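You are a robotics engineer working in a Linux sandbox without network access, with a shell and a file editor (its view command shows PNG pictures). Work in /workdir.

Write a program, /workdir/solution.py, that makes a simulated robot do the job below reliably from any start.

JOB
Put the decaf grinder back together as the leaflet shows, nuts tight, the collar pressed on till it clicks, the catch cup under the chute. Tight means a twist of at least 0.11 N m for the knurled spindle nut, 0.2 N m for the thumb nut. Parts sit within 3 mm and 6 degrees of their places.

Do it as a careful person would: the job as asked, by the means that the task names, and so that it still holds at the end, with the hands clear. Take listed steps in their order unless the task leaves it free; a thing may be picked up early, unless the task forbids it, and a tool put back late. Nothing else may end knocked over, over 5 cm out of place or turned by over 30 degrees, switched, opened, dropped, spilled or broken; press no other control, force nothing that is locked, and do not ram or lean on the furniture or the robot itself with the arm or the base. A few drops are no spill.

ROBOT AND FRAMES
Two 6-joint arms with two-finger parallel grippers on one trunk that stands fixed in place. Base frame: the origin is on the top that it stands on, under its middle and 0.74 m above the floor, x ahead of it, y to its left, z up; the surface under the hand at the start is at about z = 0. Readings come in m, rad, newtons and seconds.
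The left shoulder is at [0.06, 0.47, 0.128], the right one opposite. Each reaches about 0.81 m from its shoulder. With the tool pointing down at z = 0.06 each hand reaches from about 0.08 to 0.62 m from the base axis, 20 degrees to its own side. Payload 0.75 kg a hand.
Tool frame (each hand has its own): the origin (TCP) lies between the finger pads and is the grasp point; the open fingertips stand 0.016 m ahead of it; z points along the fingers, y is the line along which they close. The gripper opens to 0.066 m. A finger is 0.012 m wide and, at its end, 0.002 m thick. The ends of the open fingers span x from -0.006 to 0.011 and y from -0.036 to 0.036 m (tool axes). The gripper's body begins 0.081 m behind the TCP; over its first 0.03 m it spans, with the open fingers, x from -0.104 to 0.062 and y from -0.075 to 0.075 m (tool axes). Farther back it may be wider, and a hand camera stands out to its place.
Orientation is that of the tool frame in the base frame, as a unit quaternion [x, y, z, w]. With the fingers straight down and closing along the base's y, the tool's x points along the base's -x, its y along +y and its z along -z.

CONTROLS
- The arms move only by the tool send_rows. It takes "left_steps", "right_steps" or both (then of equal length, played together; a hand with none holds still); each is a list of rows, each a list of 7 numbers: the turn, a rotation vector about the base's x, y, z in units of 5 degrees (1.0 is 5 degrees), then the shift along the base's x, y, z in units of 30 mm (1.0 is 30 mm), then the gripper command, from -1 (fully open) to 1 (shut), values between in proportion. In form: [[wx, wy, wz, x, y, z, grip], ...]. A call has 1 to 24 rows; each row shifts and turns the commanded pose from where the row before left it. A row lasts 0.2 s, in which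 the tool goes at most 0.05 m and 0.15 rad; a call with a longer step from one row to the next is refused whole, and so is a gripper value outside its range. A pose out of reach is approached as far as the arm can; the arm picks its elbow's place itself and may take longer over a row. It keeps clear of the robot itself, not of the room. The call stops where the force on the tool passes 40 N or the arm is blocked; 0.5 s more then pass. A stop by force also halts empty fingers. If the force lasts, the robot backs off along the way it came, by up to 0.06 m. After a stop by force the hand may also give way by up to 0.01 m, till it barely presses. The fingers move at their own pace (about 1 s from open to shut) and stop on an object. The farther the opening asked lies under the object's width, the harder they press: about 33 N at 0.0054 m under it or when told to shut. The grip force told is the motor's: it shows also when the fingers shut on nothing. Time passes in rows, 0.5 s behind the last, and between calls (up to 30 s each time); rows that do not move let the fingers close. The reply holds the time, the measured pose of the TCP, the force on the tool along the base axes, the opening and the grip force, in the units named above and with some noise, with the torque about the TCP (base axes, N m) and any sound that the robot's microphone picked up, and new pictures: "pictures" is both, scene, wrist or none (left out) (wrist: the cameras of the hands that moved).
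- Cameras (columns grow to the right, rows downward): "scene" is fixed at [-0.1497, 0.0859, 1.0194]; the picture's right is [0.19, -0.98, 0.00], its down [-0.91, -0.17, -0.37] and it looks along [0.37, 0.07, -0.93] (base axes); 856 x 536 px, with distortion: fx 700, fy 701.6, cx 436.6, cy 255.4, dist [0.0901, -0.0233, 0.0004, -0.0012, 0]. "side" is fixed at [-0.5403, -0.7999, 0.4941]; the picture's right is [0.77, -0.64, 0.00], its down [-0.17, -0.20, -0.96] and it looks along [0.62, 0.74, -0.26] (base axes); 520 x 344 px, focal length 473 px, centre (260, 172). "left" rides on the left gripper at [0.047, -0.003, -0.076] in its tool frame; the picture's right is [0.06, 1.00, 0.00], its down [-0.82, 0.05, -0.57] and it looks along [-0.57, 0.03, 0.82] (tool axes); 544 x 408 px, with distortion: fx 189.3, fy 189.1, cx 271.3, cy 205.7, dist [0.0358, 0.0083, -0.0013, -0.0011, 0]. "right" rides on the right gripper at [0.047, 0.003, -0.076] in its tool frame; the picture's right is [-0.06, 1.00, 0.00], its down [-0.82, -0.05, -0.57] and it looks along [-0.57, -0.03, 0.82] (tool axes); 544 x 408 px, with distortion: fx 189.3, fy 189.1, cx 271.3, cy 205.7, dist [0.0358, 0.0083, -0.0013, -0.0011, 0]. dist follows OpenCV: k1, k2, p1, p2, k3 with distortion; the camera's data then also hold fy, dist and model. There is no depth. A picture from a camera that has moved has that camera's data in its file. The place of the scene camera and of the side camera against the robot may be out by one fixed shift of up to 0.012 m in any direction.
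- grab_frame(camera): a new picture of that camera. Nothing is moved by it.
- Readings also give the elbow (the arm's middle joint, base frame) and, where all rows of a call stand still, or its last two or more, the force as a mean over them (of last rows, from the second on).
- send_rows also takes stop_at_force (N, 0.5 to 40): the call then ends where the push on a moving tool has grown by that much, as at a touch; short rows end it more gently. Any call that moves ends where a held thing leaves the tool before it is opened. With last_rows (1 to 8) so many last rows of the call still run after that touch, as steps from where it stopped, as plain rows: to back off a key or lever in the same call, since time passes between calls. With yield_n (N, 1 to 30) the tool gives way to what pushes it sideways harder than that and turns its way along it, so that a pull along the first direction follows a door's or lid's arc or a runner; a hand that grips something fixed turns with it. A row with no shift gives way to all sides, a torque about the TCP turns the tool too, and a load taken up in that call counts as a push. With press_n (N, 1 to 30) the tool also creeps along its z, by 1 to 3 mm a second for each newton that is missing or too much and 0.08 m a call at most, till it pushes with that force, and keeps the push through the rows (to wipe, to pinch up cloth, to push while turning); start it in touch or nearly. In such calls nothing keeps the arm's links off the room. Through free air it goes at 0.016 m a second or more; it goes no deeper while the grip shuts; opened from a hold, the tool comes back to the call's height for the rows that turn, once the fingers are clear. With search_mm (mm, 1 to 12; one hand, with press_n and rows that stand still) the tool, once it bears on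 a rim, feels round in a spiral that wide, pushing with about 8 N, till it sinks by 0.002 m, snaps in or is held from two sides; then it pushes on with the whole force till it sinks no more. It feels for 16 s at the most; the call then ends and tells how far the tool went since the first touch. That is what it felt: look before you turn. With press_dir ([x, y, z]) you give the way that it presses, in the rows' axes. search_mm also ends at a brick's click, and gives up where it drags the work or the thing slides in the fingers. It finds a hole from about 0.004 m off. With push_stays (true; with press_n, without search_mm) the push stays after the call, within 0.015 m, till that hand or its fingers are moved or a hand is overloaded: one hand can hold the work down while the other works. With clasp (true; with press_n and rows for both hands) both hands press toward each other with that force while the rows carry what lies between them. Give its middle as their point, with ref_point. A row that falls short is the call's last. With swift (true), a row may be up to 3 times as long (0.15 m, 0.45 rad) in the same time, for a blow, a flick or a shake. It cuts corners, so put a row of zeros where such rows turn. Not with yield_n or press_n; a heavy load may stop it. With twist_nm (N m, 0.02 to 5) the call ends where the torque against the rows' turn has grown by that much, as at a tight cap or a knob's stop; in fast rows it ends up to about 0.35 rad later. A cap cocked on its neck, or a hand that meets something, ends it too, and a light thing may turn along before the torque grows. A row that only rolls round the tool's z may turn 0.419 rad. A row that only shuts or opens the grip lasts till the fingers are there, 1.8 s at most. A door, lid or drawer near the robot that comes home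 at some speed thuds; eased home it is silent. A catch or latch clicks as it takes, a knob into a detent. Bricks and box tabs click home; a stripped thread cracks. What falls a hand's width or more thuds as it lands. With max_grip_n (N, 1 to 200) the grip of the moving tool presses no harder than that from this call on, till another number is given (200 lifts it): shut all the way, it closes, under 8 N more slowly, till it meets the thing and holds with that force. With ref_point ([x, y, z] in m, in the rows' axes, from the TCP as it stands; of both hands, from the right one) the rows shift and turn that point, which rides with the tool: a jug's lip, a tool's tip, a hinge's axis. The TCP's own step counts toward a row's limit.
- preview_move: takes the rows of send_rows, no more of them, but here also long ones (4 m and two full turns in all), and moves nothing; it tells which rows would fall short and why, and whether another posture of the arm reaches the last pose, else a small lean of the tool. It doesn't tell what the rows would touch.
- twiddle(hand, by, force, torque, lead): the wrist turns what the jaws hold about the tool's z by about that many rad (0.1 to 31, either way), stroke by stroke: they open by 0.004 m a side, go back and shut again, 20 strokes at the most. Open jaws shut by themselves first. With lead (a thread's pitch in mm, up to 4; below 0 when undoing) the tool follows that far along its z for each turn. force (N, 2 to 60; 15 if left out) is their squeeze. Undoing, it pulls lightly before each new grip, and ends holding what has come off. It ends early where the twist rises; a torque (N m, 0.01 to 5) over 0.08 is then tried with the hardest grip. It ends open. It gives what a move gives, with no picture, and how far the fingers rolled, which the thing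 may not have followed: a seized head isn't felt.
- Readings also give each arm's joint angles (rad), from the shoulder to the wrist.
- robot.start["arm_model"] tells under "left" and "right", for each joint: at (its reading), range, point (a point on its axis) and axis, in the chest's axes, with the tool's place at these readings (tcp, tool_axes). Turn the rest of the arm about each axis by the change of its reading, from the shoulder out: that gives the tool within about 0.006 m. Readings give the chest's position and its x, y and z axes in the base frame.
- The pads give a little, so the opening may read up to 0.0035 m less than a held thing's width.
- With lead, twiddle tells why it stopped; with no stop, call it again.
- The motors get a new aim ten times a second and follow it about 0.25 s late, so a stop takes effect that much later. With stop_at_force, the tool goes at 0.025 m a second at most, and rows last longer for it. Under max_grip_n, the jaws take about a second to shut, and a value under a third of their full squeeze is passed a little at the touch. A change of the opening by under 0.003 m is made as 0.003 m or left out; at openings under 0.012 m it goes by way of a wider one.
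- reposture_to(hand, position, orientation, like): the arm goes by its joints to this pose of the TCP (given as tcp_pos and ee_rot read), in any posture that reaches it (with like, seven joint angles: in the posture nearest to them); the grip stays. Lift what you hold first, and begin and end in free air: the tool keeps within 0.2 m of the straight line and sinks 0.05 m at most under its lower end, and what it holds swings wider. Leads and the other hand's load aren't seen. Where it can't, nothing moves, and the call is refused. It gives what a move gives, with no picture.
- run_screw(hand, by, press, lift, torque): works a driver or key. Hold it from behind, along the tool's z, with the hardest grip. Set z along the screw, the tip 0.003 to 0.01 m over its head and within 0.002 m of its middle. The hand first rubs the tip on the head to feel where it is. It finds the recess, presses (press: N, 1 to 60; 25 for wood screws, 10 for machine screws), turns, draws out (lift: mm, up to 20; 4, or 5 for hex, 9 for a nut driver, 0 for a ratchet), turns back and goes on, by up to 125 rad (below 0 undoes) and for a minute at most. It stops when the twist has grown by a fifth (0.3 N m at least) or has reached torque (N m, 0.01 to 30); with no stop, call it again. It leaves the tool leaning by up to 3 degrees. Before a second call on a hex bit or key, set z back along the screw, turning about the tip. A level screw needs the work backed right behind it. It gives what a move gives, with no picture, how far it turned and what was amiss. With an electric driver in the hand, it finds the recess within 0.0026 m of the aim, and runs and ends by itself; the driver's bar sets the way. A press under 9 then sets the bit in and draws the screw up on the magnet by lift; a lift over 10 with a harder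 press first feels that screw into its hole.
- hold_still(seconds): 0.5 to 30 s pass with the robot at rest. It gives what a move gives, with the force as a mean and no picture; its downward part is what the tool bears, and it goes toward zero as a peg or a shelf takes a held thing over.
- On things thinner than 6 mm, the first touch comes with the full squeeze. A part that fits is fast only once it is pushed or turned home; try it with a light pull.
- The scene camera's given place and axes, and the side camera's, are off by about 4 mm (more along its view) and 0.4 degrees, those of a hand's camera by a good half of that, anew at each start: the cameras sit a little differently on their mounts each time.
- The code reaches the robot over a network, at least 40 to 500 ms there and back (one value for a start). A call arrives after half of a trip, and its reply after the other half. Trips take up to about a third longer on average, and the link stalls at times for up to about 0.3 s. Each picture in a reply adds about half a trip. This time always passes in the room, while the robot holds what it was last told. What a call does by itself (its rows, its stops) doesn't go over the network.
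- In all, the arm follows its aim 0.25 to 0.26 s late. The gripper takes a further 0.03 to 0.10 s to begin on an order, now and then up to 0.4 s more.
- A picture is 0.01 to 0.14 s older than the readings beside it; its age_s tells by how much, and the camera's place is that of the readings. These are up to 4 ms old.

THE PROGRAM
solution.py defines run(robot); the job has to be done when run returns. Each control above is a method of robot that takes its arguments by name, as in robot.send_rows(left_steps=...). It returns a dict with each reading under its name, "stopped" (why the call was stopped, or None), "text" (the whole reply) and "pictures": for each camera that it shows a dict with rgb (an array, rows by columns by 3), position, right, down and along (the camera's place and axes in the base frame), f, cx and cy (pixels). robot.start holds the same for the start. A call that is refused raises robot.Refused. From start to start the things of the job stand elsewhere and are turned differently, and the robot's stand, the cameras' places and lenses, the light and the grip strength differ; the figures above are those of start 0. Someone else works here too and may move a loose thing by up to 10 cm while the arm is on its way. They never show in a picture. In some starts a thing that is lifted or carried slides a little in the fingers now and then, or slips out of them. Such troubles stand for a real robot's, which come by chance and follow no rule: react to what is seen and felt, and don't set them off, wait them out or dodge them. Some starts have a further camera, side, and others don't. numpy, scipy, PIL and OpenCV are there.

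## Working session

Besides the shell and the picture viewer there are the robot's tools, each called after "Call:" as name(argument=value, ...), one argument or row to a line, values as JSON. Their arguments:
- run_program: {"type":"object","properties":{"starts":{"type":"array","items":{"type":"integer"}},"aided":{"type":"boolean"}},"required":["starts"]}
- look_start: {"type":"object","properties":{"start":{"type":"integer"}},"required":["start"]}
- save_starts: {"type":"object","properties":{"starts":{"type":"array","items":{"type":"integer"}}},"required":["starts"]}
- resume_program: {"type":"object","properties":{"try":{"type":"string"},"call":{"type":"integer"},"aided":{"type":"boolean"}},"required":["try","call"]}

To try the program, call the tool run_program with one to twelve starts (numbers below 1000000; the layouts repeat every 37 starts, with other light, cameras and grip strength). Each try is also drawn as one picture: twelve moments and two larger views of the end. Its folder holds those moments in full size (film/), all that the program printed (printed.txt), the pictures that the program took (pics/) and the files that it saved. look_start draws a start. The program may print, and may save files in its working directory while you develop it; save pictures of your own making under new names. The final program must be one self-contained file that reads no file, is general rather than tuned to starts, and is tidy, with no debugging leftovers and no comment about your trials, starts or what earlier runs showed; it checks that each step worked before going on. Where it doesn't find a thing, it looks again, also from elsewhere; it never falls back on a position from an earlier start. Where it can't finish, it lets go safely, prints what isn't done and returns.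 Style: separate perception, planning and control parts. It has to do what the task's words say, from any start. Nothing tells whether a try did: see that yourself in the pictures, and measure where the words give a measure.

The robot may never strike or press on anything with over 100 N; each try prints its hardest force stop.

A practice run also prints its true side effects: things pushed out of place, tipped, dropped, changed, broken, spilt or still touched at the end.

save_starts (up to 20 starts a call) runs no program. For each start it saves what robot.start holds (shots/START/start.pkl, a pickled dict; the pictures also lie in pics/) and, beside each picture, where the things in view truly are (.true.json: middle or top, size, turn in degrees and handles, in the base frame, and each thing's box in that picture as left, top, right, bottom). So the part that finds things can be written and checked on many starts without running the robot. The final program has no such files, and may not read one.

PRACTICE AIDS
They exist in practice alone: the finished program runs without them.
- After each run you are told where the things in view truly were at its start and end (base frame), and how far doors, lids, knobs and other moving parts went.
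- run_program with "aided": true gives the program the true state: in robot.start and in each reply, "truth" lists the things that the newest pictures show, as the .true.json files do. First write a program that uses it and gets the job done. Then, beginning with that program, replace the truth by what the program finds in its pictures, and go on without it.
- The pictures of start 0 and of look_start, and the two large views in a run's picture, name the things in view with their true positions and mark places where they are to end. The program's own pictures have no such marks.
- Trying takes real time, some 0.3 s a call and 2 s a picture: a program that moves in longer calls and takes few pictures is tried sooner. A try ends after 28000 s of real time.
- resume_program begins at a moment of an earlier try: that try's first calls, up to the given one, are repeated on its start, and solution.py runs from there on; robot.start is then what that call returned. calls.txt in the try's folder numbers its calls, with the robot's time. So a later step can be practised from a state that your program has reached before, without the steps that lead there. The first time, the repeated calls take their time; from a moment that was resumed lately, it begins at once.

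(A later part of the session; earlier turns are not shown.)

```bash
cd /workdir && wc -l src/* && cat src/a_geometry.py src/b_robot.py src/c_grinder.py
```

```text
   135 src/a_geometry.py
   107 src/b_robot.py
   243 src/c_grinder.py
   176 src/d_fit.py
   132 src/e_survey.py
   127 src/f_overhead.py
   142 src/g_bench.py
   295 src/k_plan.py
   317 src/m_arm.py
   395 src/p_job.py
    11 src/z_run.py
  2080 total
"""Put the decaf grinder back together as its leaflet shows.

The file has six parts: geometry, the models of robot and grinder, perception, planning, control, and the job.
Lengths are in metres and poses are 4 x 4 matrices. A twist is a turn (rotation vector) followed by a shift.
"""
from copy import copy
from dataclasses import dataclass, replace
from itertools import cycle, islice, product

import cv2
import numpy as np
from scipy.linalg import block_diag
from scipy.optimize import linear_sum_assignment
from scipy.spatial import ConvexHull
from scipy.spatial.transform import Rotation

MM = 0.001
DOWN = np.array([0.0, 0.0, -1.0])


class Stuck(Exception):
    """The job cannot go on."""


class Mishap(Exception):
    """A try at a step has failed, and the step has to begin again."""


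class Slipped(Mishap):
    """A part has left the fingers."""


# ======================================================================================================================
# Geometry
# ======================================================================================================================

def pose(turn=(0, 0, 0), shift=(0, 0, 0)):
    matrix = np.eye(4)
    matrix[:3, :3] = cv2.Rodrigues(np.array(turn, float))[0]
    matrix[:3, 3] = shift
    return matrix


def upright(x=0.0, y=0.0, z=0.0, yaw=0.0):
    return pose((0, 0, yaw), (x, y, z))


def twisted(twist):
    return pose(twist[:3], twist[3:])


def inverse(matrix):
    result = np.eye(4)
    result[:3, :3] = matrix[:3, :3].T
    result[:3, 3] = -matrix[:3, :3].T @ matrix[:3, 3]
    return result


def carry(matrix, points):
    return np.asarray(points, float) @ matrix[:3, :3].T + matrix[:3, 3]


def turn_of(rotation):
    return Rotation.from_matrix(rotation[:3, :3]).as_rotvec()


def twist_between(first, second):
    """The twist, in the axes of the first pose, that leads to the second."""
    step = inverse(first) @ second
    return np.r_[turn_of(step), step[:3, 3]]


def adjoint(matrix):
    """Maps small twists in the axes of a pose to twists in the axes of its parent."""
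    result = np.zeros((6, 6))
    result[:3, :3] = result[3:, 3:] = matrix[:3, :3]
    result[3:, :3] = np.cross(matrix[:3, 3], matrix[:3, :3].T).T
    return result


def lifted(matrix, height):
    return upright(z=height) @ matrix


def heading(vector):
    return np.arctan2(vector[1], vector[0])


def wrapped(angle, period=2 * np.pi):
    return (angle + period / 2) % period - period / 2


def gap(first, second):
    """Distance between two places, seen from above."""
    return np.hypot(first[0] - second[0], first[1] - second[1])


def circle(radius, z=0.0, count=12, centre=(0.0, 0.0)):
    angles = np.arange(count) * 2 * np.pi / count
    return np.c_[centre[0] + radius * np.cos(angles), centre[1] + radius * np.sin(angles), np.full(count, z)]


def corners(low, high):
    return np.array(list(product(*zip(low, high))), float)


class Solid:
    """A convex body, given by its corners."""

    def __init__(self, points, margin=0.0):
        self.points = np.asarray(points, float)
        planes = np.unique(ConvexHull(self.points).equations.round(7), axis=0)
        self.normals, self.offsets = planes[:, :3], planes[:, 3] - margin

    def moved(self, place):
        solid = copy(self)
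        solid.points, solid.normals = carry(place, self.points), self.normals @ place[:3, :3].T
        solid.offsets = self.offsets - solid.normals @ place[:3, 3]
        return solid

    def gap(self, point):
        return (self.normals @ point + self.offsets).max()

    def hides(self, eye, points):
        """Which of the points the eye cannot see past this body."""
        start = self.normals @ eye + self.offsets
        slope = (points - eye) @ self.normals.T
        crossing = -start / np.where(np.abs(slope) < 1e-12, 1e-12, slope)
        enters = np.where(slope < 0, crossing, 0).max(axis=1)
        leaves = np.where(slope >= 0, crossing, 1).min(axis=1)
        return enters < np.minimum(leaves, 1) - 1e-3


def cylinder(radius, height, margin=0.0):
    return Solid(np.r_[circle(1.02 * radius), circle(1.02 * radius, height)], margin)


# ======================================================================================================================
# Model of the robot
# ======================================================================================================================

SIDES = ("left", "right")
MIRROR = {"left": -1.0, "right": 1.0}
SHOULDER = {"left": np.array([0.06, 0.47, 0.128]), "right": np.array([0.06, -0.47, 0.128])}
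UPPER_ARM, FOREARM, HAND = np.array([0.05955, 0.0, 0.3]), 0.3, 0.1997
JOINTS_LOW = np.array([-2.9, -1.6, 0.42, -2.6, 0.25, -2.95])
JOINTS_HIGH = np.array([2.9, 1.16, 2.85, 2.6, 2.14, 2.95])
FULL_OPENING = 0.066
FINGERTIP = 16.3 * MM
FINGER = np.array([[8.68, 0.15, 16.35], [-1.75, 0.13, 16.34], [19.82, 24.1, -38.91], [-25.17, 6.2, -53.72],
                   [-1.7, 2.0, 16.3], [8.7, 2.0, 16.3], [-27.0, 28.0, -54.0], [21.0, 42.0, -60.0],
                   [-28.0, 42.0, -78.0], [21.0, 42.0, -78.0], [-28.0, 8.0, -78.0], [10.0, 12.0, -78.0]]) * MM
FINGER_SOLID = Solid(FINGER, margin=1.2 * MM)


def camera_mount(side):
    """Where a hand's camera is meant to sit in the tool frame."""
    roll = np.radians(90 + 3.46 * MIRROR[side])
    return pose((0, 0, roll), (47.0 * MM, 2.82 * MM * MIRROR[side], -76.0 * MM)) @ pose((np.radians(-35.13), 0, 0))


def finger_poses(opening):
    """The frames of both fingers in the tool frame; the second is mirrored."""
    return [np.diag([1.0, sign, 1.0, 1.0]) @ upright(y=opening / 2) for sign in (1, -1)]


def links(side, joints):
    """The frame of each joint of an arm, and last the tool's."""
    mirror = MIRROR[side]
    steps = [((0, 0, mirror * joints[0]), SHOULDER[side]), ((0, joints[1], 0), (0, 0, 0)),
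             ((0, joints[2], 0), UPPER_ARM), ((0, 0, mirror * joints[3]), (0, 0, FOREARM)),
             ((0, joints[4], 0), (0, 0, 0)), ((0, 0, mirror * joints[5]), (0, 0, 0)), ((0, 0, 0), (0, 0, HAND))]
    frames = [np.eye(4)]
    for turn, shift in steps:
        frames.append(frames[-1] @ pose(turn, shift))
    return frames[1:]


def forward(side, joints):
    return links(side, joints)[-1]


def joint_twists(side, joints):
    """The tool's pose, and the twist in its own axes that each joint gives it."""
    *frames, tool = links(side, joints)
    axes = np.array([frame[:3, 1] if k in (1, 2, 4) else MIRROR[side] * frame[:3, 2] for k, frame in enumerate(frames)])
    shifts = np.cross(axes, [tool[:3, 3] - frame[:3, 3] for frame in frames])
    return tool, np.vstack([(axes @ tool[:3, :3]).T, (shifts @ tool[:3, :3]).T])


def backward(side, tool):
    """The joint angles, elbow up, that give a tool pose; the arm is stretched where it is too short."""
    wrist = tool[:3, 3] - HAND * tool[:3, 2] - SHOULDER[side]
    upper, kink = np.linalg.norm(UPPER_ARM), np.arctan2(UPPER_ARM[0], UPPER_ARM[2])
    bend = np.arccos(np.clip((wrist @ wrist - upper ** 2 - FOREARM ** 2) / (2 * upper * FOREARM), -1, 1))
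    lean = np.arctan2(np.hypot(*wrist[:2]), wrist[2]) - np.arctan2(FOREARM * np.sin(bend), upper + FOREARM * np.cos(bend))
    hand = (pose((0, 0, heading(wrist))) @ pose((0, lean + bend, 0)))[:3, :3].T @ tool[:3, :3]
    mirror = MIRROR[side]
    return np.array([mirror * heading(wrist), lean - kink, bend + kink, mirror * np.arctan2(hand[1, 2], hand[0, 2]),
                     np.arccos(np.clip(hand[2, 2], -1, 1)), mirror * np.arctan2(hand[2, 1], -hand[2, 0])])


def joint_room(joints):
    """How far the nearest joint is from the end of its useful range."""
    return min((joints - JOINTS_LOW).min(), (JOINTS_HIGH - joints).min())


def pointing_down(place, yaw=0.0, tilt=0.0):
    """A tool pose. The camera looks along the heading yaw; tilt swings the fingers forward that way."""
    return pose((0, 0, yaw), place) @ pose((0, np.pi - tilt, 0))


def box_points(low, high, spacing=0.018):
    """Points on the faces of a box."""
    points = np.array(list(product(*[np.linspace(a, b, 2 + int((b - a) / spacing)) for a, b in zip(low, high)])))
    return points[((points == low) | (points == high)).any(axis=1)]


def finger_points():
    heights = np.array([11, 3, -6, -17, -30, -45, -60, -76])
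    back, front, outside = (np.interp(-heights, (-16.3, 39, 60), sizes)
                            for sizes in ((-1.8, -22, -28), (8.7, 20, 21), (2, 24, 42)))
    return np.array([[a + share * (b - a), y, z] for a, b, outer, z in zip(back, front, outside, heights)
                     for share in (0, 0.5, 1) for y in (0, outer)]) * MM


HAND_BOXES = np.array([[[-38, -75, -150], [38, 75, -80]], [[30, -22, -110], [63, 22, -66]],
                       [[-105, -26, -150], [-38, 26, -92]]]) * MM
HAND_POINTS, FINGER_POINTS = np.concatenate([box_points(*box) for box in HAND_BOXES]), finger_points()
PLINTHS = [solid.moved(upright(*SHOULDER[side][:2])) for side in SIDES
           for solid in (cylinder(0.108, 0.02), cylinder(0.062, 0.17))]
TRUNK = cylinder(0.055, 1.0)


def arm_balls(side, joints, tool, opening):
    """Centres and radii of balls that cover an arm, with the room that each of its parts needs."""
    frames = links(side, joints)
    shoulder, elbow, wrist = (frames[k][:3, 3] for k in (1, 2, 4))
    bones = np.r_[np.linspace(shoulder, elbow, 6)[4:], np.linspace(elbow, wrist, 9), np.linspace(wrist, tool[:3, 3], 9)[1:3]]
    fingers = np.concatenate([carry(tool @ frame, FINGER_POINTS) for frame in finger_poses(opening)])
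    return (np.r_[bones, carry(tool, HAND_POINTS), fingers],
            np.repeat([0.05, 0.007, 0.0025], [len(bones), len(HAND_POINTS), len(fingers)]))


# ======================================================================================================================
# Model of the grinder
# ======================================================================================================================

def rim(radius, z, centre=(0.0, 0.0)):
    """Points and tangents of a level circle; a negative radius gives the edge of a hole."""
    points = circle(abs(radius), z, int(np.clip(abs(radius) / (0.35 * MM), 16, 56)), centre)
    tangents = np.cross([0, 0, 1], points - [*centre, z]) / radius
    return points, tangents


def line(start, end, count):
    start, end = np.array(start, float), np.array(end, float)
    points = start + ((np.arange(count) + 0.5) / count)[:, None] * (end - start)
    return points, np.tile((end - start) / np.linalg.norm(end - start), (count, 1))


def strip(start, end, width, count):
    """Both long edges of a level strip."""
    start, end = np.array(start, float), np.array(end, float)
    across = np.cross(end - start, [0, 0, 1]) * width / 2 / np.linalg.norm(end - start)
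    return joined([line(start + across, end + across, count), line(end - across, start - across, count)])


def joined(edges):
    return tuple(np.concatenate(column) for column in zip(*edges))


def chosen(edges, keep):
    return edges[0][keep], edges[1][keep]


def box_outline(low, high, rounding, eye, axes):
    """Those edges of a rounded box, along the given axes, that stand against the background for this eye."""
    low, high = np.array(low) + rounding, np.array(high) - rounding
    edges = [(np.zeros((0, 3)), np.zeros((0, 3)))]
    for axis, first, second in product(axes, (-1, 1), (-1, 1)):
        across, signs = [(axis + 1) % 3, (axis + 2) % 3], np.array([first, second])
        start = low.copy()
        start[across] = np.where(signs > 0, high[across], low[across])
        toward = (eye - start)[across] * signs
        options = wrapped(heading(toward) + np.array([-1, 1]) * np.arccos(min(1, rounding / np.hypot(*toward))))
        angle = options[np.abs(options - np.pi / 4).argmin()]
        if 0.1 < angle < np.pi / 2 - 0.1:
            outward = np.zeros(3)
            outward[across] = signs * [np.cos(angle), np.sin(angle)]
            ends = [start + rounding * outward, start + rounding * outward + np.eye(3)[axis] * (high - low)[axis]]
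            order = 1 if np.cross(ends[1] - ends[0], eye - start) @ outward > 0 else -1
            edges.append(line(*ends[::order], max(4, int((high - low)[axis] / (8 * MM)))))
    return joined(edges)


class Motor:
    """The motor in its own frame: the origin lies under the middle of the plate, and the chute points along -y."""
    plate = np.array([[-94.8, -90.6, 0.0], [94.8, 90.6, 13.4]]) * MM
    body = np.array([[-87.4, -18.5, 0.0], [87.4, 85.6, 100.0]]) * MM
    plate_rounding, body_rounding = 6.6 * MM, 8.9 * MM
    spindle = np.array([0.0, 31.0, 154.1]) * MM
    stud = np.array([66.0, 31.0, 119.3]) * MM
    spindle_tip, stud_tip = 3.2 * MM, 3.1 * MM
    rail_end = np.array([29.4, -73.0, 19.0]) * MM
    rail_width = 3.65 * MM
    cup_stop = -24.0 * MM
    tint = (-0.35, -0.36, -0.41)
    chute = np.array([[-8.0, -50.0, 77.0], [8.0, -18.0, 100.0]]) * MM
    blocks = [Solid(corners(*body), 2 * MM), Solid(corners(*chute), 2 * MM)]

    def __init__(self):
        self.bare_posts = [self.spindle, self.stud, self.stud * [-1, 1, 1]]
        self.solids = [Solid(corners(*box)) for box in (self.plate, self.body, self.chute)]
        self.solids += [cylinder(4 * MM, post[2] + MM).moved(upright(*post[:2])) for post in self.bare_posts]
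        self.solids.append(Solid(corners(self.rail_end * [-1.07, 1, 0], self.rail_end * [1.07, 0, 1])))

    def edges(self, eye):
        rails = [strip(end, [end[0], self.cup_stop - 3 * MM, end[2]], self.rail_width, 8)
                 for end in (self.rail_end, self.rail_end * [-1, 1, 1])]
        low = joined([box_outline(*self.plate, self.plate_rounding, eye, (0, 1)), *rails])
        edges = [chosen(low, ~np.any([block.hides(eye, low[0]) for block in self.blocks], axis=0))]
        body = box_outline(*self.body, self.body_rounding, eye, (0, 1, 2))
        behind = body[0] + (body[0] - eye) * ((body[0][:, 2] - self.plate[1, 2]) / (eye[2] - body[0][:, 2]))[:, None]
        edges.append(chosen(body, (np.abs(behind[:, :2]) > self.plate[1, :2] + 4 * MM).any(axis=1)))
        for post in self.bare_posts:
            tip = rim(self.stud_tip if post[0] else self.spindle_tip, post[2], post[:2])
            edges.append(chosen(tip, (tip[0] - post) @ (eye - post) < 0.06 * self.stud_tip * np.linalg.norm(eye - post)))
        return joined(edges)


class Leaflet:
    """The leaflet stands like a tent. The origin lies under the middle of its face's foot, and y points behind it."""
    width, height, lean, depth = 0.42, 0.265, 0.152, 0.193
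    tint = (0.45, -0.27, -0.37)
    solid = Solid([[x, *corner] for x, corner in product((-width / 2, width / 2), ((0, 0), (lean, height), (depth, 0)))])


class Fingers:
    """The edges of both fingers that the hand's own camera sees against the room."""

    def __init__(self, opening):
        tip, heel, front, back = FINGER[:4]
        one = joined([line(tip + 0.03 * (front - tip), tip + 0.7 * (front - tip), 16),
                      line(heel + 0.15 * (tip - heel), heel + 0.85 * (tip - heel), 6),
                      line(heel + 0.8 * (back - heel), heel + 0.03 * (back - heel), 16)])
        self.outline = joined([(carry(frame, one[0]), one[1] @ frame[:3, :3] * frame[1, 1])
                               for frame in finger_poses(opening)])

    def edges(self, _eye):
        return self.outline


class Kind:
    """A kind of loose part, standing upright on its own origin. Lengths are given in millimetres.

    rims: the radius and height of each edge that shows from above, the top's outer edge first.
    grip: its width where it is held, and the height of the fingertips then.
    tint: the colour of its top, as Overhead measures it.
    """
    period = None

    def __init__(self, name, radius, height, rims, grip, tint):
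        self.name, self.radius, self.height = name, radius * MM, height * MM
        self.rims = np.array(rims) * MM
        self.width, self.tip = np.array(grip) * MM
        self.tint = tint
        self.outline = joined([rim(*each) for each in self.rims] + self.details())
        self.crown = cylinder(self.rims[0, 0], self.rims[0, 1], margin=0.5 * MM)
        self.solids = [cylinder(self.radius, self.height)]

    def details(self):
        return []

    def edges(self, eye):
        points = self.outline[0]
        return chosen(self.outline, (points[:, 2] > self.rims[0, 1] - MM) | ~self.crown.hides(eye, points))


class Tube(Kind):
    """A short tube with rounded rims, which are sharp only where they stand against the background."""

    def edges(self, eye):
        (outer, top), (hole, _) = self.rims
        head, foot, mouth, outlet = rim(outer, top), rim(outer, 0.0), rim(hole, top), rim(hole, MM)
        facing = head[0][:, :2] @ eye[:2] / outer - outer
        at_top = outlet[0] + (eye - outlet[0]) * (top - MM) / (eye[2] - MM)
        return joined([chosen(head, facing < 0), chosen(foot, facing > 0), mouth,
                       chosen(outlet, np.hypot(*at_top[:, :2].T) < -hole - 0.8 * MM)])


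class Housing(Kind):
    period = np.pi
    ear = np.array([66.0, 12.0, 8.0]) * MM

    def __init__(self, *sizes):
        super().__init__(*sizes)
        reach, radius, height = self.ear
        self.solids.append(Solid(corners((-reach - radius, -radius, 0), (reach + radius, radius, height))))

    def details(self):
        reach, radius, height = self.ear
        edges = []
        for x in (-reach, reach):
            eye = rim(radius, height, (x, 0))
            edges += [rim(-4.25 * MM, height, (x, 0)), chosen(eye, np.abs(eye[0][:, 0]) > reach - 0.7 * radius)]
        return edges


class Sweeper(Kind):
    period = np.pi / 2

    def details(self):
        return [strip(end * [0.6, 0.6, 1], end, 2.5 * MM, 5) for end in circle(16.5 * MM, self.height, 4)]


BEARING = Tube("brass bearing", 10.5, 8, [(10.45, 8), (-4.47, 8)], (21, 1.2), (0, -0.07, 0.41))
SWEEPER = Sweeper("sweeper", 17.4, 9, [(7.68, 9), (-4.42, 9), (17.45, 2.6)], (34.6, 1.0), (0.35, -0.27, -0.38))
CONE = Kind("cone burr", 17.3, 20, [(8.92, 20), (-4.45, 20)], (34.6, 0.8), (-0.14, -0.24, -0.39))
BUSH = Tube("red bush", 8.8, 9, [(8.48, 9), (-4.44, 9)], (17.4, 1.2), (-0.46, 0.42, -0.3))
SPINDLE_NUT = Tube("knurled spindle nut", 10.6, 12, [(10.0, 12), (-4.28, 12)], (20.6, 2.0), (-0.76, -0.18, -0.32))
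HOUSING = Housing("burr housing", 28.6, 34, [(28.38, 34), (-24.85, 34)], (57, 16), (0.04, -0.22, -0.34))
THUMB_NUT = Kind("thumb nut", 12.7, 14, [(12.5, 14), (-4.2, 14)], (25, 2.5), (0.1, -0.05, 0.43))
RING = Kind("ring burr", 24.2, 28, [(23.96, 28), (-18.22, 28)], (48, 20.5), (0, -0.24, -0.41))
COLLAR = Kind("grind collar", 32.7, 30, [(25.72, 30), (-20.3, 30), (32.43, 18.4)], (52, 21), (-0.58, -0.23, -0.41))
HOPPER = Kind("bean hopper", 29, 75, [(29.0, 75), (-26.15, 75)], (58, 52), (-0.13, 0.16, 0.22))
LID = Kind("knobbed lid", 29.2, 28, [(9.55, 27), (29.2, 8.7)], (20, 15), (-0.63, -0.28, -0.47))
CUP = Kind("catch cup", 26, 58, [(25.35, 57)], (51, 33), (0, -0.24, -0.37))
KINDS = (BEARING, SWEEPER, CONE, BUSH, SPINDLE_NUT, HOUSING, THUMB_NUT, RING, COLLAR, HOPPER, LID, CUP)


class Step:
    """A step of the leaflet: where a part goes in the motor's frame. Lengths are given in millimetres.

    entry and seat: the heights of the part's foot where it first meets what it goes on, and where it is home.
    """

    def __init__(self, kind, place, entry, seat):
        self.kind, self.place, self.entry, self.seat = kind, np.array(place) * MM, entry * MM, seat * MM

    def at(self, height):
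        return upright(*self.place, height)

    def path(self):
        """The part's poses, from where it hovers in free air to where the fingers let go."""
        return [self.at(self.entry + HOVER), self.at(self.entry), self.at(self.seat)]


class OverSpindle(Step):
    """A part that has to pass over the spindle before it meets its seat."""

    def path(self):
        return [self.at(max(self.entry, SPINDLE_TOP + 4 * MM) + HOVER), self.at(self.entry), self.at(self.seat)]


class Screwing(Step):
    """A nut. Its thread begins at the height start, and it has to end with the given twist."""
    PITCH, LIFT = 1.25 * MM, 1.5 * MM

    def __init__(self, kind, place, entry, start, seat, twist):
        super().__init__(kind, place, entry, seat)
        self.start, self.twist = start * MM, twist


class Clicking(OverSpindle):
    """A part that is pressed home."""


class Sliding(Step):
    """A part that slides in along the motor's y."""
    RUN = 0.027

    def path(self):
        outside = upright(y=-self.RUN) @ self.at(self.entry)
        return [lifted(outside, Motor.body[1, 2]), lifted(outside, Motor.body[1, 2] / 2), outside, self.at(self.entry)]


HOVER = 0.025
SPINDLE, SPINDLE_TOP = (0, 31), 155 * MM
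STEPS = (Step(BEARING, SPINDLE, 155, 100), Step(SWEEPER, SPINDLE, 155, 108), Step(CONE, SPINDLE, 155, 117),
         Step(BUSH, SPINDLE, 155, 137), Screwing(SPINDLE_NUT, SPINDLE, 155, 154.4, 146.8, 0.11),
         OverSpindle(HOUSING, SPINDLE, 120, 100),
         Screwing(THUMB_NUT, (-66, 31), 120, 115.5, 108, 0.2), Screwing(THUMB_NUT, (66, 31), 120, 115.5, 108, 0.2),
         OverSpindle(RING, SPINDLE, 134, 114), Clicking(COLLAR, SPINDLE, 140, 126),
         OverSpindle(HOPPER, SPINDLE, 156, 145), Step(LID, SPINDLE, 220, 213), Sliding(CUP, (0, -54.5), 15, 12))
```

```bash
cd /workdir && cat src/d_fit.py src/e_survey.py
```

```text
# ======================================================================================================================
# Perception: pictures, and models fitted to their edges
# ======================================================================================================================

def sample(image, pixels):
    flat = pixels.reshape(len(pixels), -1, 2).astype(np.float32)
    values = cv2.remap(image, flat, None, cv2.INTER_LINEAR, borderMode=cv2.BORDER_REPLICATE)
    return values.reshape(pixels.shape[:-1] + image.shape[2:])


def grain_of(image):
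    """The direction of the edge at each pixel, as a vector at the doubled angle; it is short where the edge is faint."""
    right, down = (cv2.Sobel(image, cv2.CV_32F, k, 1 - k, scale=1 / 8) for k in (1, 0))
    xx, yy, xy = (np.einsum("ijk,ijk->ij", *pair) for pair in ((right, right), (down, down), (right, down)))
    strength = np.sqrt(xx + yy) + 1e-3
    return np.dstack([xx - yy, 2 * xy]) / (strength * (strength + 14))[..., None]


def given_pose(picture):
    axes = np.array([picture["right"], picture["down"], picture["along"]], float).T
    return pose(turn_of(axes), picture["position"])


class View:
    """One picture. Points are given in the camera's frame: right, down and along."""

    def __init__(self, picture, rig, posture):
        self.rig, self.posture = rig, posture
        self.image = cv2.GaussianBlur(np.asarray(picture["rgb"], np.float32), (0, 0), 0.6)
        self.focal = np.array([picture["f"], picture.get("fy", picture["f"])])
        self.centre = np.array([picture["cx"], picture["cy"]])
        self.distortion = picture.get("dist", (0.0,) * 5)
        self.size = np.array(self.image.shape[1::-1])
        self.screens = []
        self._grain = {}

    @property
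    def camera(self):
        return self.rig.camera(self.posture)[0]

    def project(self, points):
        depth = np.maximum(points[..., 2], 1e-3)
        x, y = np.clip(points[..., 0] / depth, -3, 3), np.clip(points[..., 1] / depth, -3, 3)
        k1, k2, p1, p2, k3 = self.distortion
        square = x * x + y * y
        radial = 1 + square * (k1 + square * (k2 + square * k3))
        return self.centre + self.focal * np.stack([x * radial + 2 * p1 * x * y + p2 * (square + 2 * x * x),
                                                    y * radial + p1 * (square + 2 * y * y) + 2 * p2 * x * y], axis=-1)

    def frames(self, pixels, border=4):
        return ((pixels > border) & (pixels < self.size - 1 - border)).all(axis=-1)

    def shows(self, points):
        """Which points lie in the picture and behind none of its screens (solids, with their poses)."""
        shown = self.frames(self.project(points)) & (points[:, 2] > 0.02)
        for solid, place in self.screens:
            local = inverse(place)
            shown &= ~solid.hides(local[:3, 3], carry(local, points))
        return shown

    def grain(self, blur):
        if not self._grain:
            self._grain[0] = grain_of(self.image)
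        if blur not in self._grain:
            self._grain[blur] = cv2.GaussianBlur(self._grain[0], (0, 0), blur)
        return self._grain[blur]

    def nearest_edges(self, pixels, normals, reach):
        """The offset along each normal to the strongest edge near by, and a weight for it."""
        steps = np.arange(-reach - 1, reach + 1.01, 0.25)
        lines = pixels[:, None] + steps[None, :, None] * normals[:, None]
        along = normals[:, None, ::-1] * [-0.7, 0.7]
        profile = sum(sample(self.image, lines + k * along) for k in (-1, 0, 1)) / 3
        contrast, steps = np.linalg.norm(profile[:, 6:] - profile[:, :-6], axis=2), steps[3:-3]
        peaks = np.zeros_like(contrast)
        peaks[:, 1:-1] = (contrast[:, 1:-1] >= contrast[:, 2:]) & (contrast[:, 1:-1] > contrast[:, :-2])
        best = (contrast * peaks * np.exp(-0.5 * (steps / reach) ** 2)).argmax(axis=1).clip(1, len(steps) - 2)
        rows = np.arange(len(best))
        before, top, after = (contrast[rows, best + k] for k in (-1, 0, 1))
        offsets = steps[best] + 0.25 * np.clip(0.5 * (before - after) / np.minimum(before - 2 * top + after, -1e-6), -1, 1)
        return offsets, np.clip((top - 4) / 14, 0, 1) * peaks[rows, best]


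class Outline:
    """The visible edge points of a shape at a pose in a view, and how a twist of the shape moves their pixels."""

    def __init__(self, view, shape, place):
        points, tangents = shape.edges(inverse(place)[:3, 3])
        shown = view.shows(carry(place, points))
        self.share = shown.mean()
        self.points, tangents = points[shown], tangents[shown]
        self.pixels = view.project(carry(place, self.points))
        slopes = np.stack([view.project(carry(place, self.points + 1e-5 * axis)) - self.pixels for axis in np.eye(3)], 2) / 1e-5
        along = np.einsum("nij,nj->ni", slopes, tangents)
        self.normals = along[:, ::-1] * [-1, 1] / np.linalg.norm(along, axis=1, keepdims=True)
        self.motion = np.concatenate([np.cross(self.points[:, None], slopes), slopes], axis=2)
        self.outward_motion = np.einsum("ni,nij->nj", self.normals, self.motion)

    def support(self, view, twists, blur):
        """How well the picture's edges run along the outline after each of the twists."""
        pixels = self.pixels + (twists @ self.motion.reshape(-1, 6).T).reshape(len(twists), -1, 2)
        doubled = np.c_[self.normals[:, 0] ** 2 - self.normals[:, 1] ** 2, 2 * self.normals.prod(axis=1)]
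        return sample(view.grain(blur), pixels).reshape(len(twists), -1) @ doubled.ravel() / len(doubled)


@dataclass
class Fit:
    """A shape's pose in the camera's frame, with what the edges alone tell about twists from there."""
    place: np.ndarray
    quality: float = 0.0
    share: float = 0.0
    information: np.ndarray = None
    pull: np.ndarray = None

    def measurement(self, jitter):
        """The twist that the edges tell, and its information once the covariance jitter is allowed for."""
        kept = np.linalg.inv(np.eye(6) + self.information @ jitter)
        information = kept @ self.information
        return np.linalg.solve(information + np.eye(6), kept @ self.pull), information


def rough_fit(view, shape, guess, root):
    """Searches, on ever finer grids, those directions of doubt that move the outline by more than a pixel."""
    place, span = guess, None
    while True:
        outline = Outline(view, shape, place)
        if len(outline.points) < 12:
            return place
        if span is None:
            _, sizes, ways = np.linalg.svd(outline.outward_motion @ root / np.sqrt(len(outline.points)), full_matrices=False)
            span, ways = 3.2 * sizes, ways @ root.T / np.maximum(sizes, 1e-6)[:, None]
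        step = 0.7
        while np.prod(2 * np.floor(span / step) + 1) > 6000:
            step *= 1.1
        grid = np.array(list(product(*[np.arange(-count, count + 1) * step for count in np.floor(span / step)])))
        place = place @ twisted(grid[outline.support(view, grid @ ways, round(0.8 * step, 1)).argmax()] @ ways)
        if step < 0.9:
            return place
        span = np.minimum(span, 1.8 * step)


def fit_shape(view, shape, guess, doubt):
    """Fits a shape's edges, from a guess of its pose and the covariance of a twist from that guess."""
    place = rough_fit(view, shape, guess, np.linalg.cholesky(doubt))
    prior = np.zeros((7, 7))
    prior[:6, :6], prior[6, 6] = np.linalg.inv(doubt), 0.15 ** -2
    swell = 0.0
    for reach in (3.0, 2.0, 1.5, 1.5):
        outline = Outline(view, shape, place)
        if len(outline.points) < 12:
            return Fit(guess)
        offsets, trust = view.nearest_edges(outline.pixels, outline.normals, reach)
        slopes = np.c_[outline.outward_motion, np.ones(len(offsets))]
        so_far, step = np.r_[twist_between(guess, place), 0.0], np.r_[np.zeros(6), swell]
        for _ in range(4):
            misses = offsets - slopes @ step
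            weights = trust / (1 + (4 * misses / reach) ** 2) / (0.2 * reach) ** 2
            normal = slopes.T @ (slopes * weights[:, None])
            step = np.linalg.solve(normal + prior, slopes.T @ (weights * offsets) - prior @ so_far)
        place, swell = place @ twisted(step[:6]), step[6]
    misses = offsets - slopes @ step
    pull = slopes.T @ (weights * misses) - prior[6] * swell
    shared = normal[:6, 6] / (normal[6, 6] + prior[6, 6])
    return Fit(place, np.mean(trust * (np.abs(misses) < 0.7)), outline.share,
               normal[:6, :6] - np.outer(shared, normal[6, :6]), pull[:6] - shared * pull[6])


def refit(view, shape, fit):
    """Searches more widely round a fit, which may have caught the wrong edges."""
    from_middle = adjoint(upright(z=0.05))
    doubt = from_middle @ np.diag(np.square([0.015] * 3 + [0.002] * 3)) @ from_middle.T
    while (wider := fit_shape(view, shape, fit.place, doubt)).quality > fit.quality + 0.04:
        fit = wider
    return fit


# ======================================================================================================================
# Perception: where the hands, cameras and things truly are
# ======================================================================================================================

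class Unknowns:
    """Some numbers that the survey estimates, with a first guess and its standard deviations."""

    def __init__(self, guess, spread):
        self.guess, self.spread = np.array(guess, float), np.array(spread, float)
        self.value = self.guess.copy()


class ArmRig(Unknowns):
    """How an arm differs from its readings: joint offsets, a twist of its foot, and a twist of its camera."""

    def __init__(self, side):
        super().__init__(np.zeros(18), [0.015, 0.012, 0.015, 0.04, 0.04, 0.04, 0.006, 0.006, 0.001, 0.005, 0.005, 0.005,
                                        0.004, 0.004, 0.004, 0.0025, 0.0025, 0.0025])
        self.side = side

    def _foot(self):
        return pose(shift=SHOULDER[self.side]) @ twisted(self.value[6:12]) @ pose(shift=-SHOULDER[self.side])

    def mount(self):
        return camera_mount(self.side) @ twisted(self.value[12:])

    def tool(self, joints):
        """The true tool pose at these readings."""
        return self._foot() @ forward(self.side, joints + self.value[:6])

    def joints(self, tool):
        """The readings at which the tool truly has this pose."""
        return backward(self.side, inverse(self._foot()) @ tool) - self.value[:6]

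    def camera(self, joints):
        """The true camera pose, and the twist in its own axes that each unknown gives it."""
        tool, twists = joint_twists(self.side, joints + self.value[:6])
        mount = self.mount()
        from_foot = adjoint(inverse(tool @ mount) @ pose(shift=SHOULDER[self.side]))
        return self._foot() @ tool @ mount, np.c_[adjoint(inverse(mount)) @ twists, from_foot, np.eye(6)]


class FixedRig(Unknowns):
    """How a fixed camera differs from its given pose."""

    def __init__(self):
        super().__init__(np.zeros(6), [0.008] * 3 + [0.008] * 3)

    def camera(self, given):
        return given @ twisted(self.value), np.eye(6)


class Spot(Unknowns):
    """Where a thing stands on the table: x, y and yaw."""

    def __init__(self, x, y, yaw=0.0, spread=0.012, yaw_spread=0.06):
        super().__init__([x, y, yaw], [spread, spread, yaw_spread])

    def pose(self):
        return upright(*self.value[:2], yaw=self.value[2])

    def slopes(self):
        slopes = np.zeros((6, 3))
        slopes[3:5, :2], slopes[2, 2] = self.pose()[:2, :2].T, 1.0
        return slopes


class Survey:
    """Robust least squares over everything that the cameras have measured."""
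    JITTER = np.diag(np.square([0.0012] * 3 + [0.0002, 0.0002, 0.0004]))

    def __init__(self):
        self.sightings = []
        self.columns, self.covariance = {}, np.zeros((0, 0))

    def _enrol(self, unknowns):
        if unknowns not in self.columns:
            start = len(self.covariance)
            self.columns[unknowns] = slice(start, start + len(unknowns.value))
            self.covariance = np.pad(self.covariance, (0, len(unknowns.value)))
            self.covariance[start:, start:] = np.diag(unknowns.spread ** 2)

    def _expect(self, rig, posture, spot):
        """The pose of a spot (or, for None, of the tool) in a camera's frame, and its slopes to all unknowns."""
        slopes = np.zeros((6, len(self.covariance)))
        if spot is None:
            place, camera_slopes = inverse(rig.mount()), np.eye(6, 18, 12)
        else:
            camera, camera_slopes = rig.camera(posture)
            place = inverse(camera) @ spot.pose()
            slopes[:, self.columns[spot]] = spot.slopes()
        slopes[:, self.columns[rig]] = -adjoint(inverse(place)) @ camera_slopes
        return place, slopes

    def _jitter(self, place):
        into_shape = adjoint(inverse(place))
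        return into_shape @ self.JITTER @ into_shape.T

    def measure(self, view, shape, spot):
        """Fits a shape where the survey expects it."""
        for unknowns in (view.rig, spot):
            if unknowns is not None:
                self._enrol(unknowns)
        place, slopes = self._expect(view.rig, view.posture, spot)
        return fit_shape(view, shape, place, slopes @ self.covariance @ slopes.T + self._jitter(place))

    def add(self, view, spot, fit):
        seen, information = fit.measurement(self._jitter(fit.place))
        self.sightings.append((view.rig, view.posture, spot, fit.place, information, seen))
        self.solve()

    def solve(self):
        used = {unknowns for sighting in self.sightings for unknowns in (sighting[0], sighting[2])}
        self.columns, self.covariance = {}, np.zeros((0, 0))
        for unknowns in [item for sighting in self.sightings for item in (sighting[0], sighting[2]) if item in used - {None}]:
            self._enrol(unknowns)
        prior = 1 / np.diag(self.covariance)
        for turn in range(4):
            normal = np.diag(prior)
            pull = prior * np.concatenate([unknowns.guess - unknowns.value for unknowns in self.columns])
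            for age, (rig, posture, spot, measured, information, seen) in enumerate(self.sightings[::-1]):
                place, slopes = self._expect(rig, posture, spot)
                miss = seen - twist_between(measured, place)
                weight = 1.0 if age == turn == 0 else 1 / (1 + miss @ information @ miss / 25)
                normal += weight * slopes.T @ information @ slopes
                pull += weight * slopes.T @ information @ miss
            self.covariance = np.linalg.inv(normal)
            step = self.covariance @ pull
            for unknowns, columns in self.columns.items():
                unknowns.value += step[columns]
```

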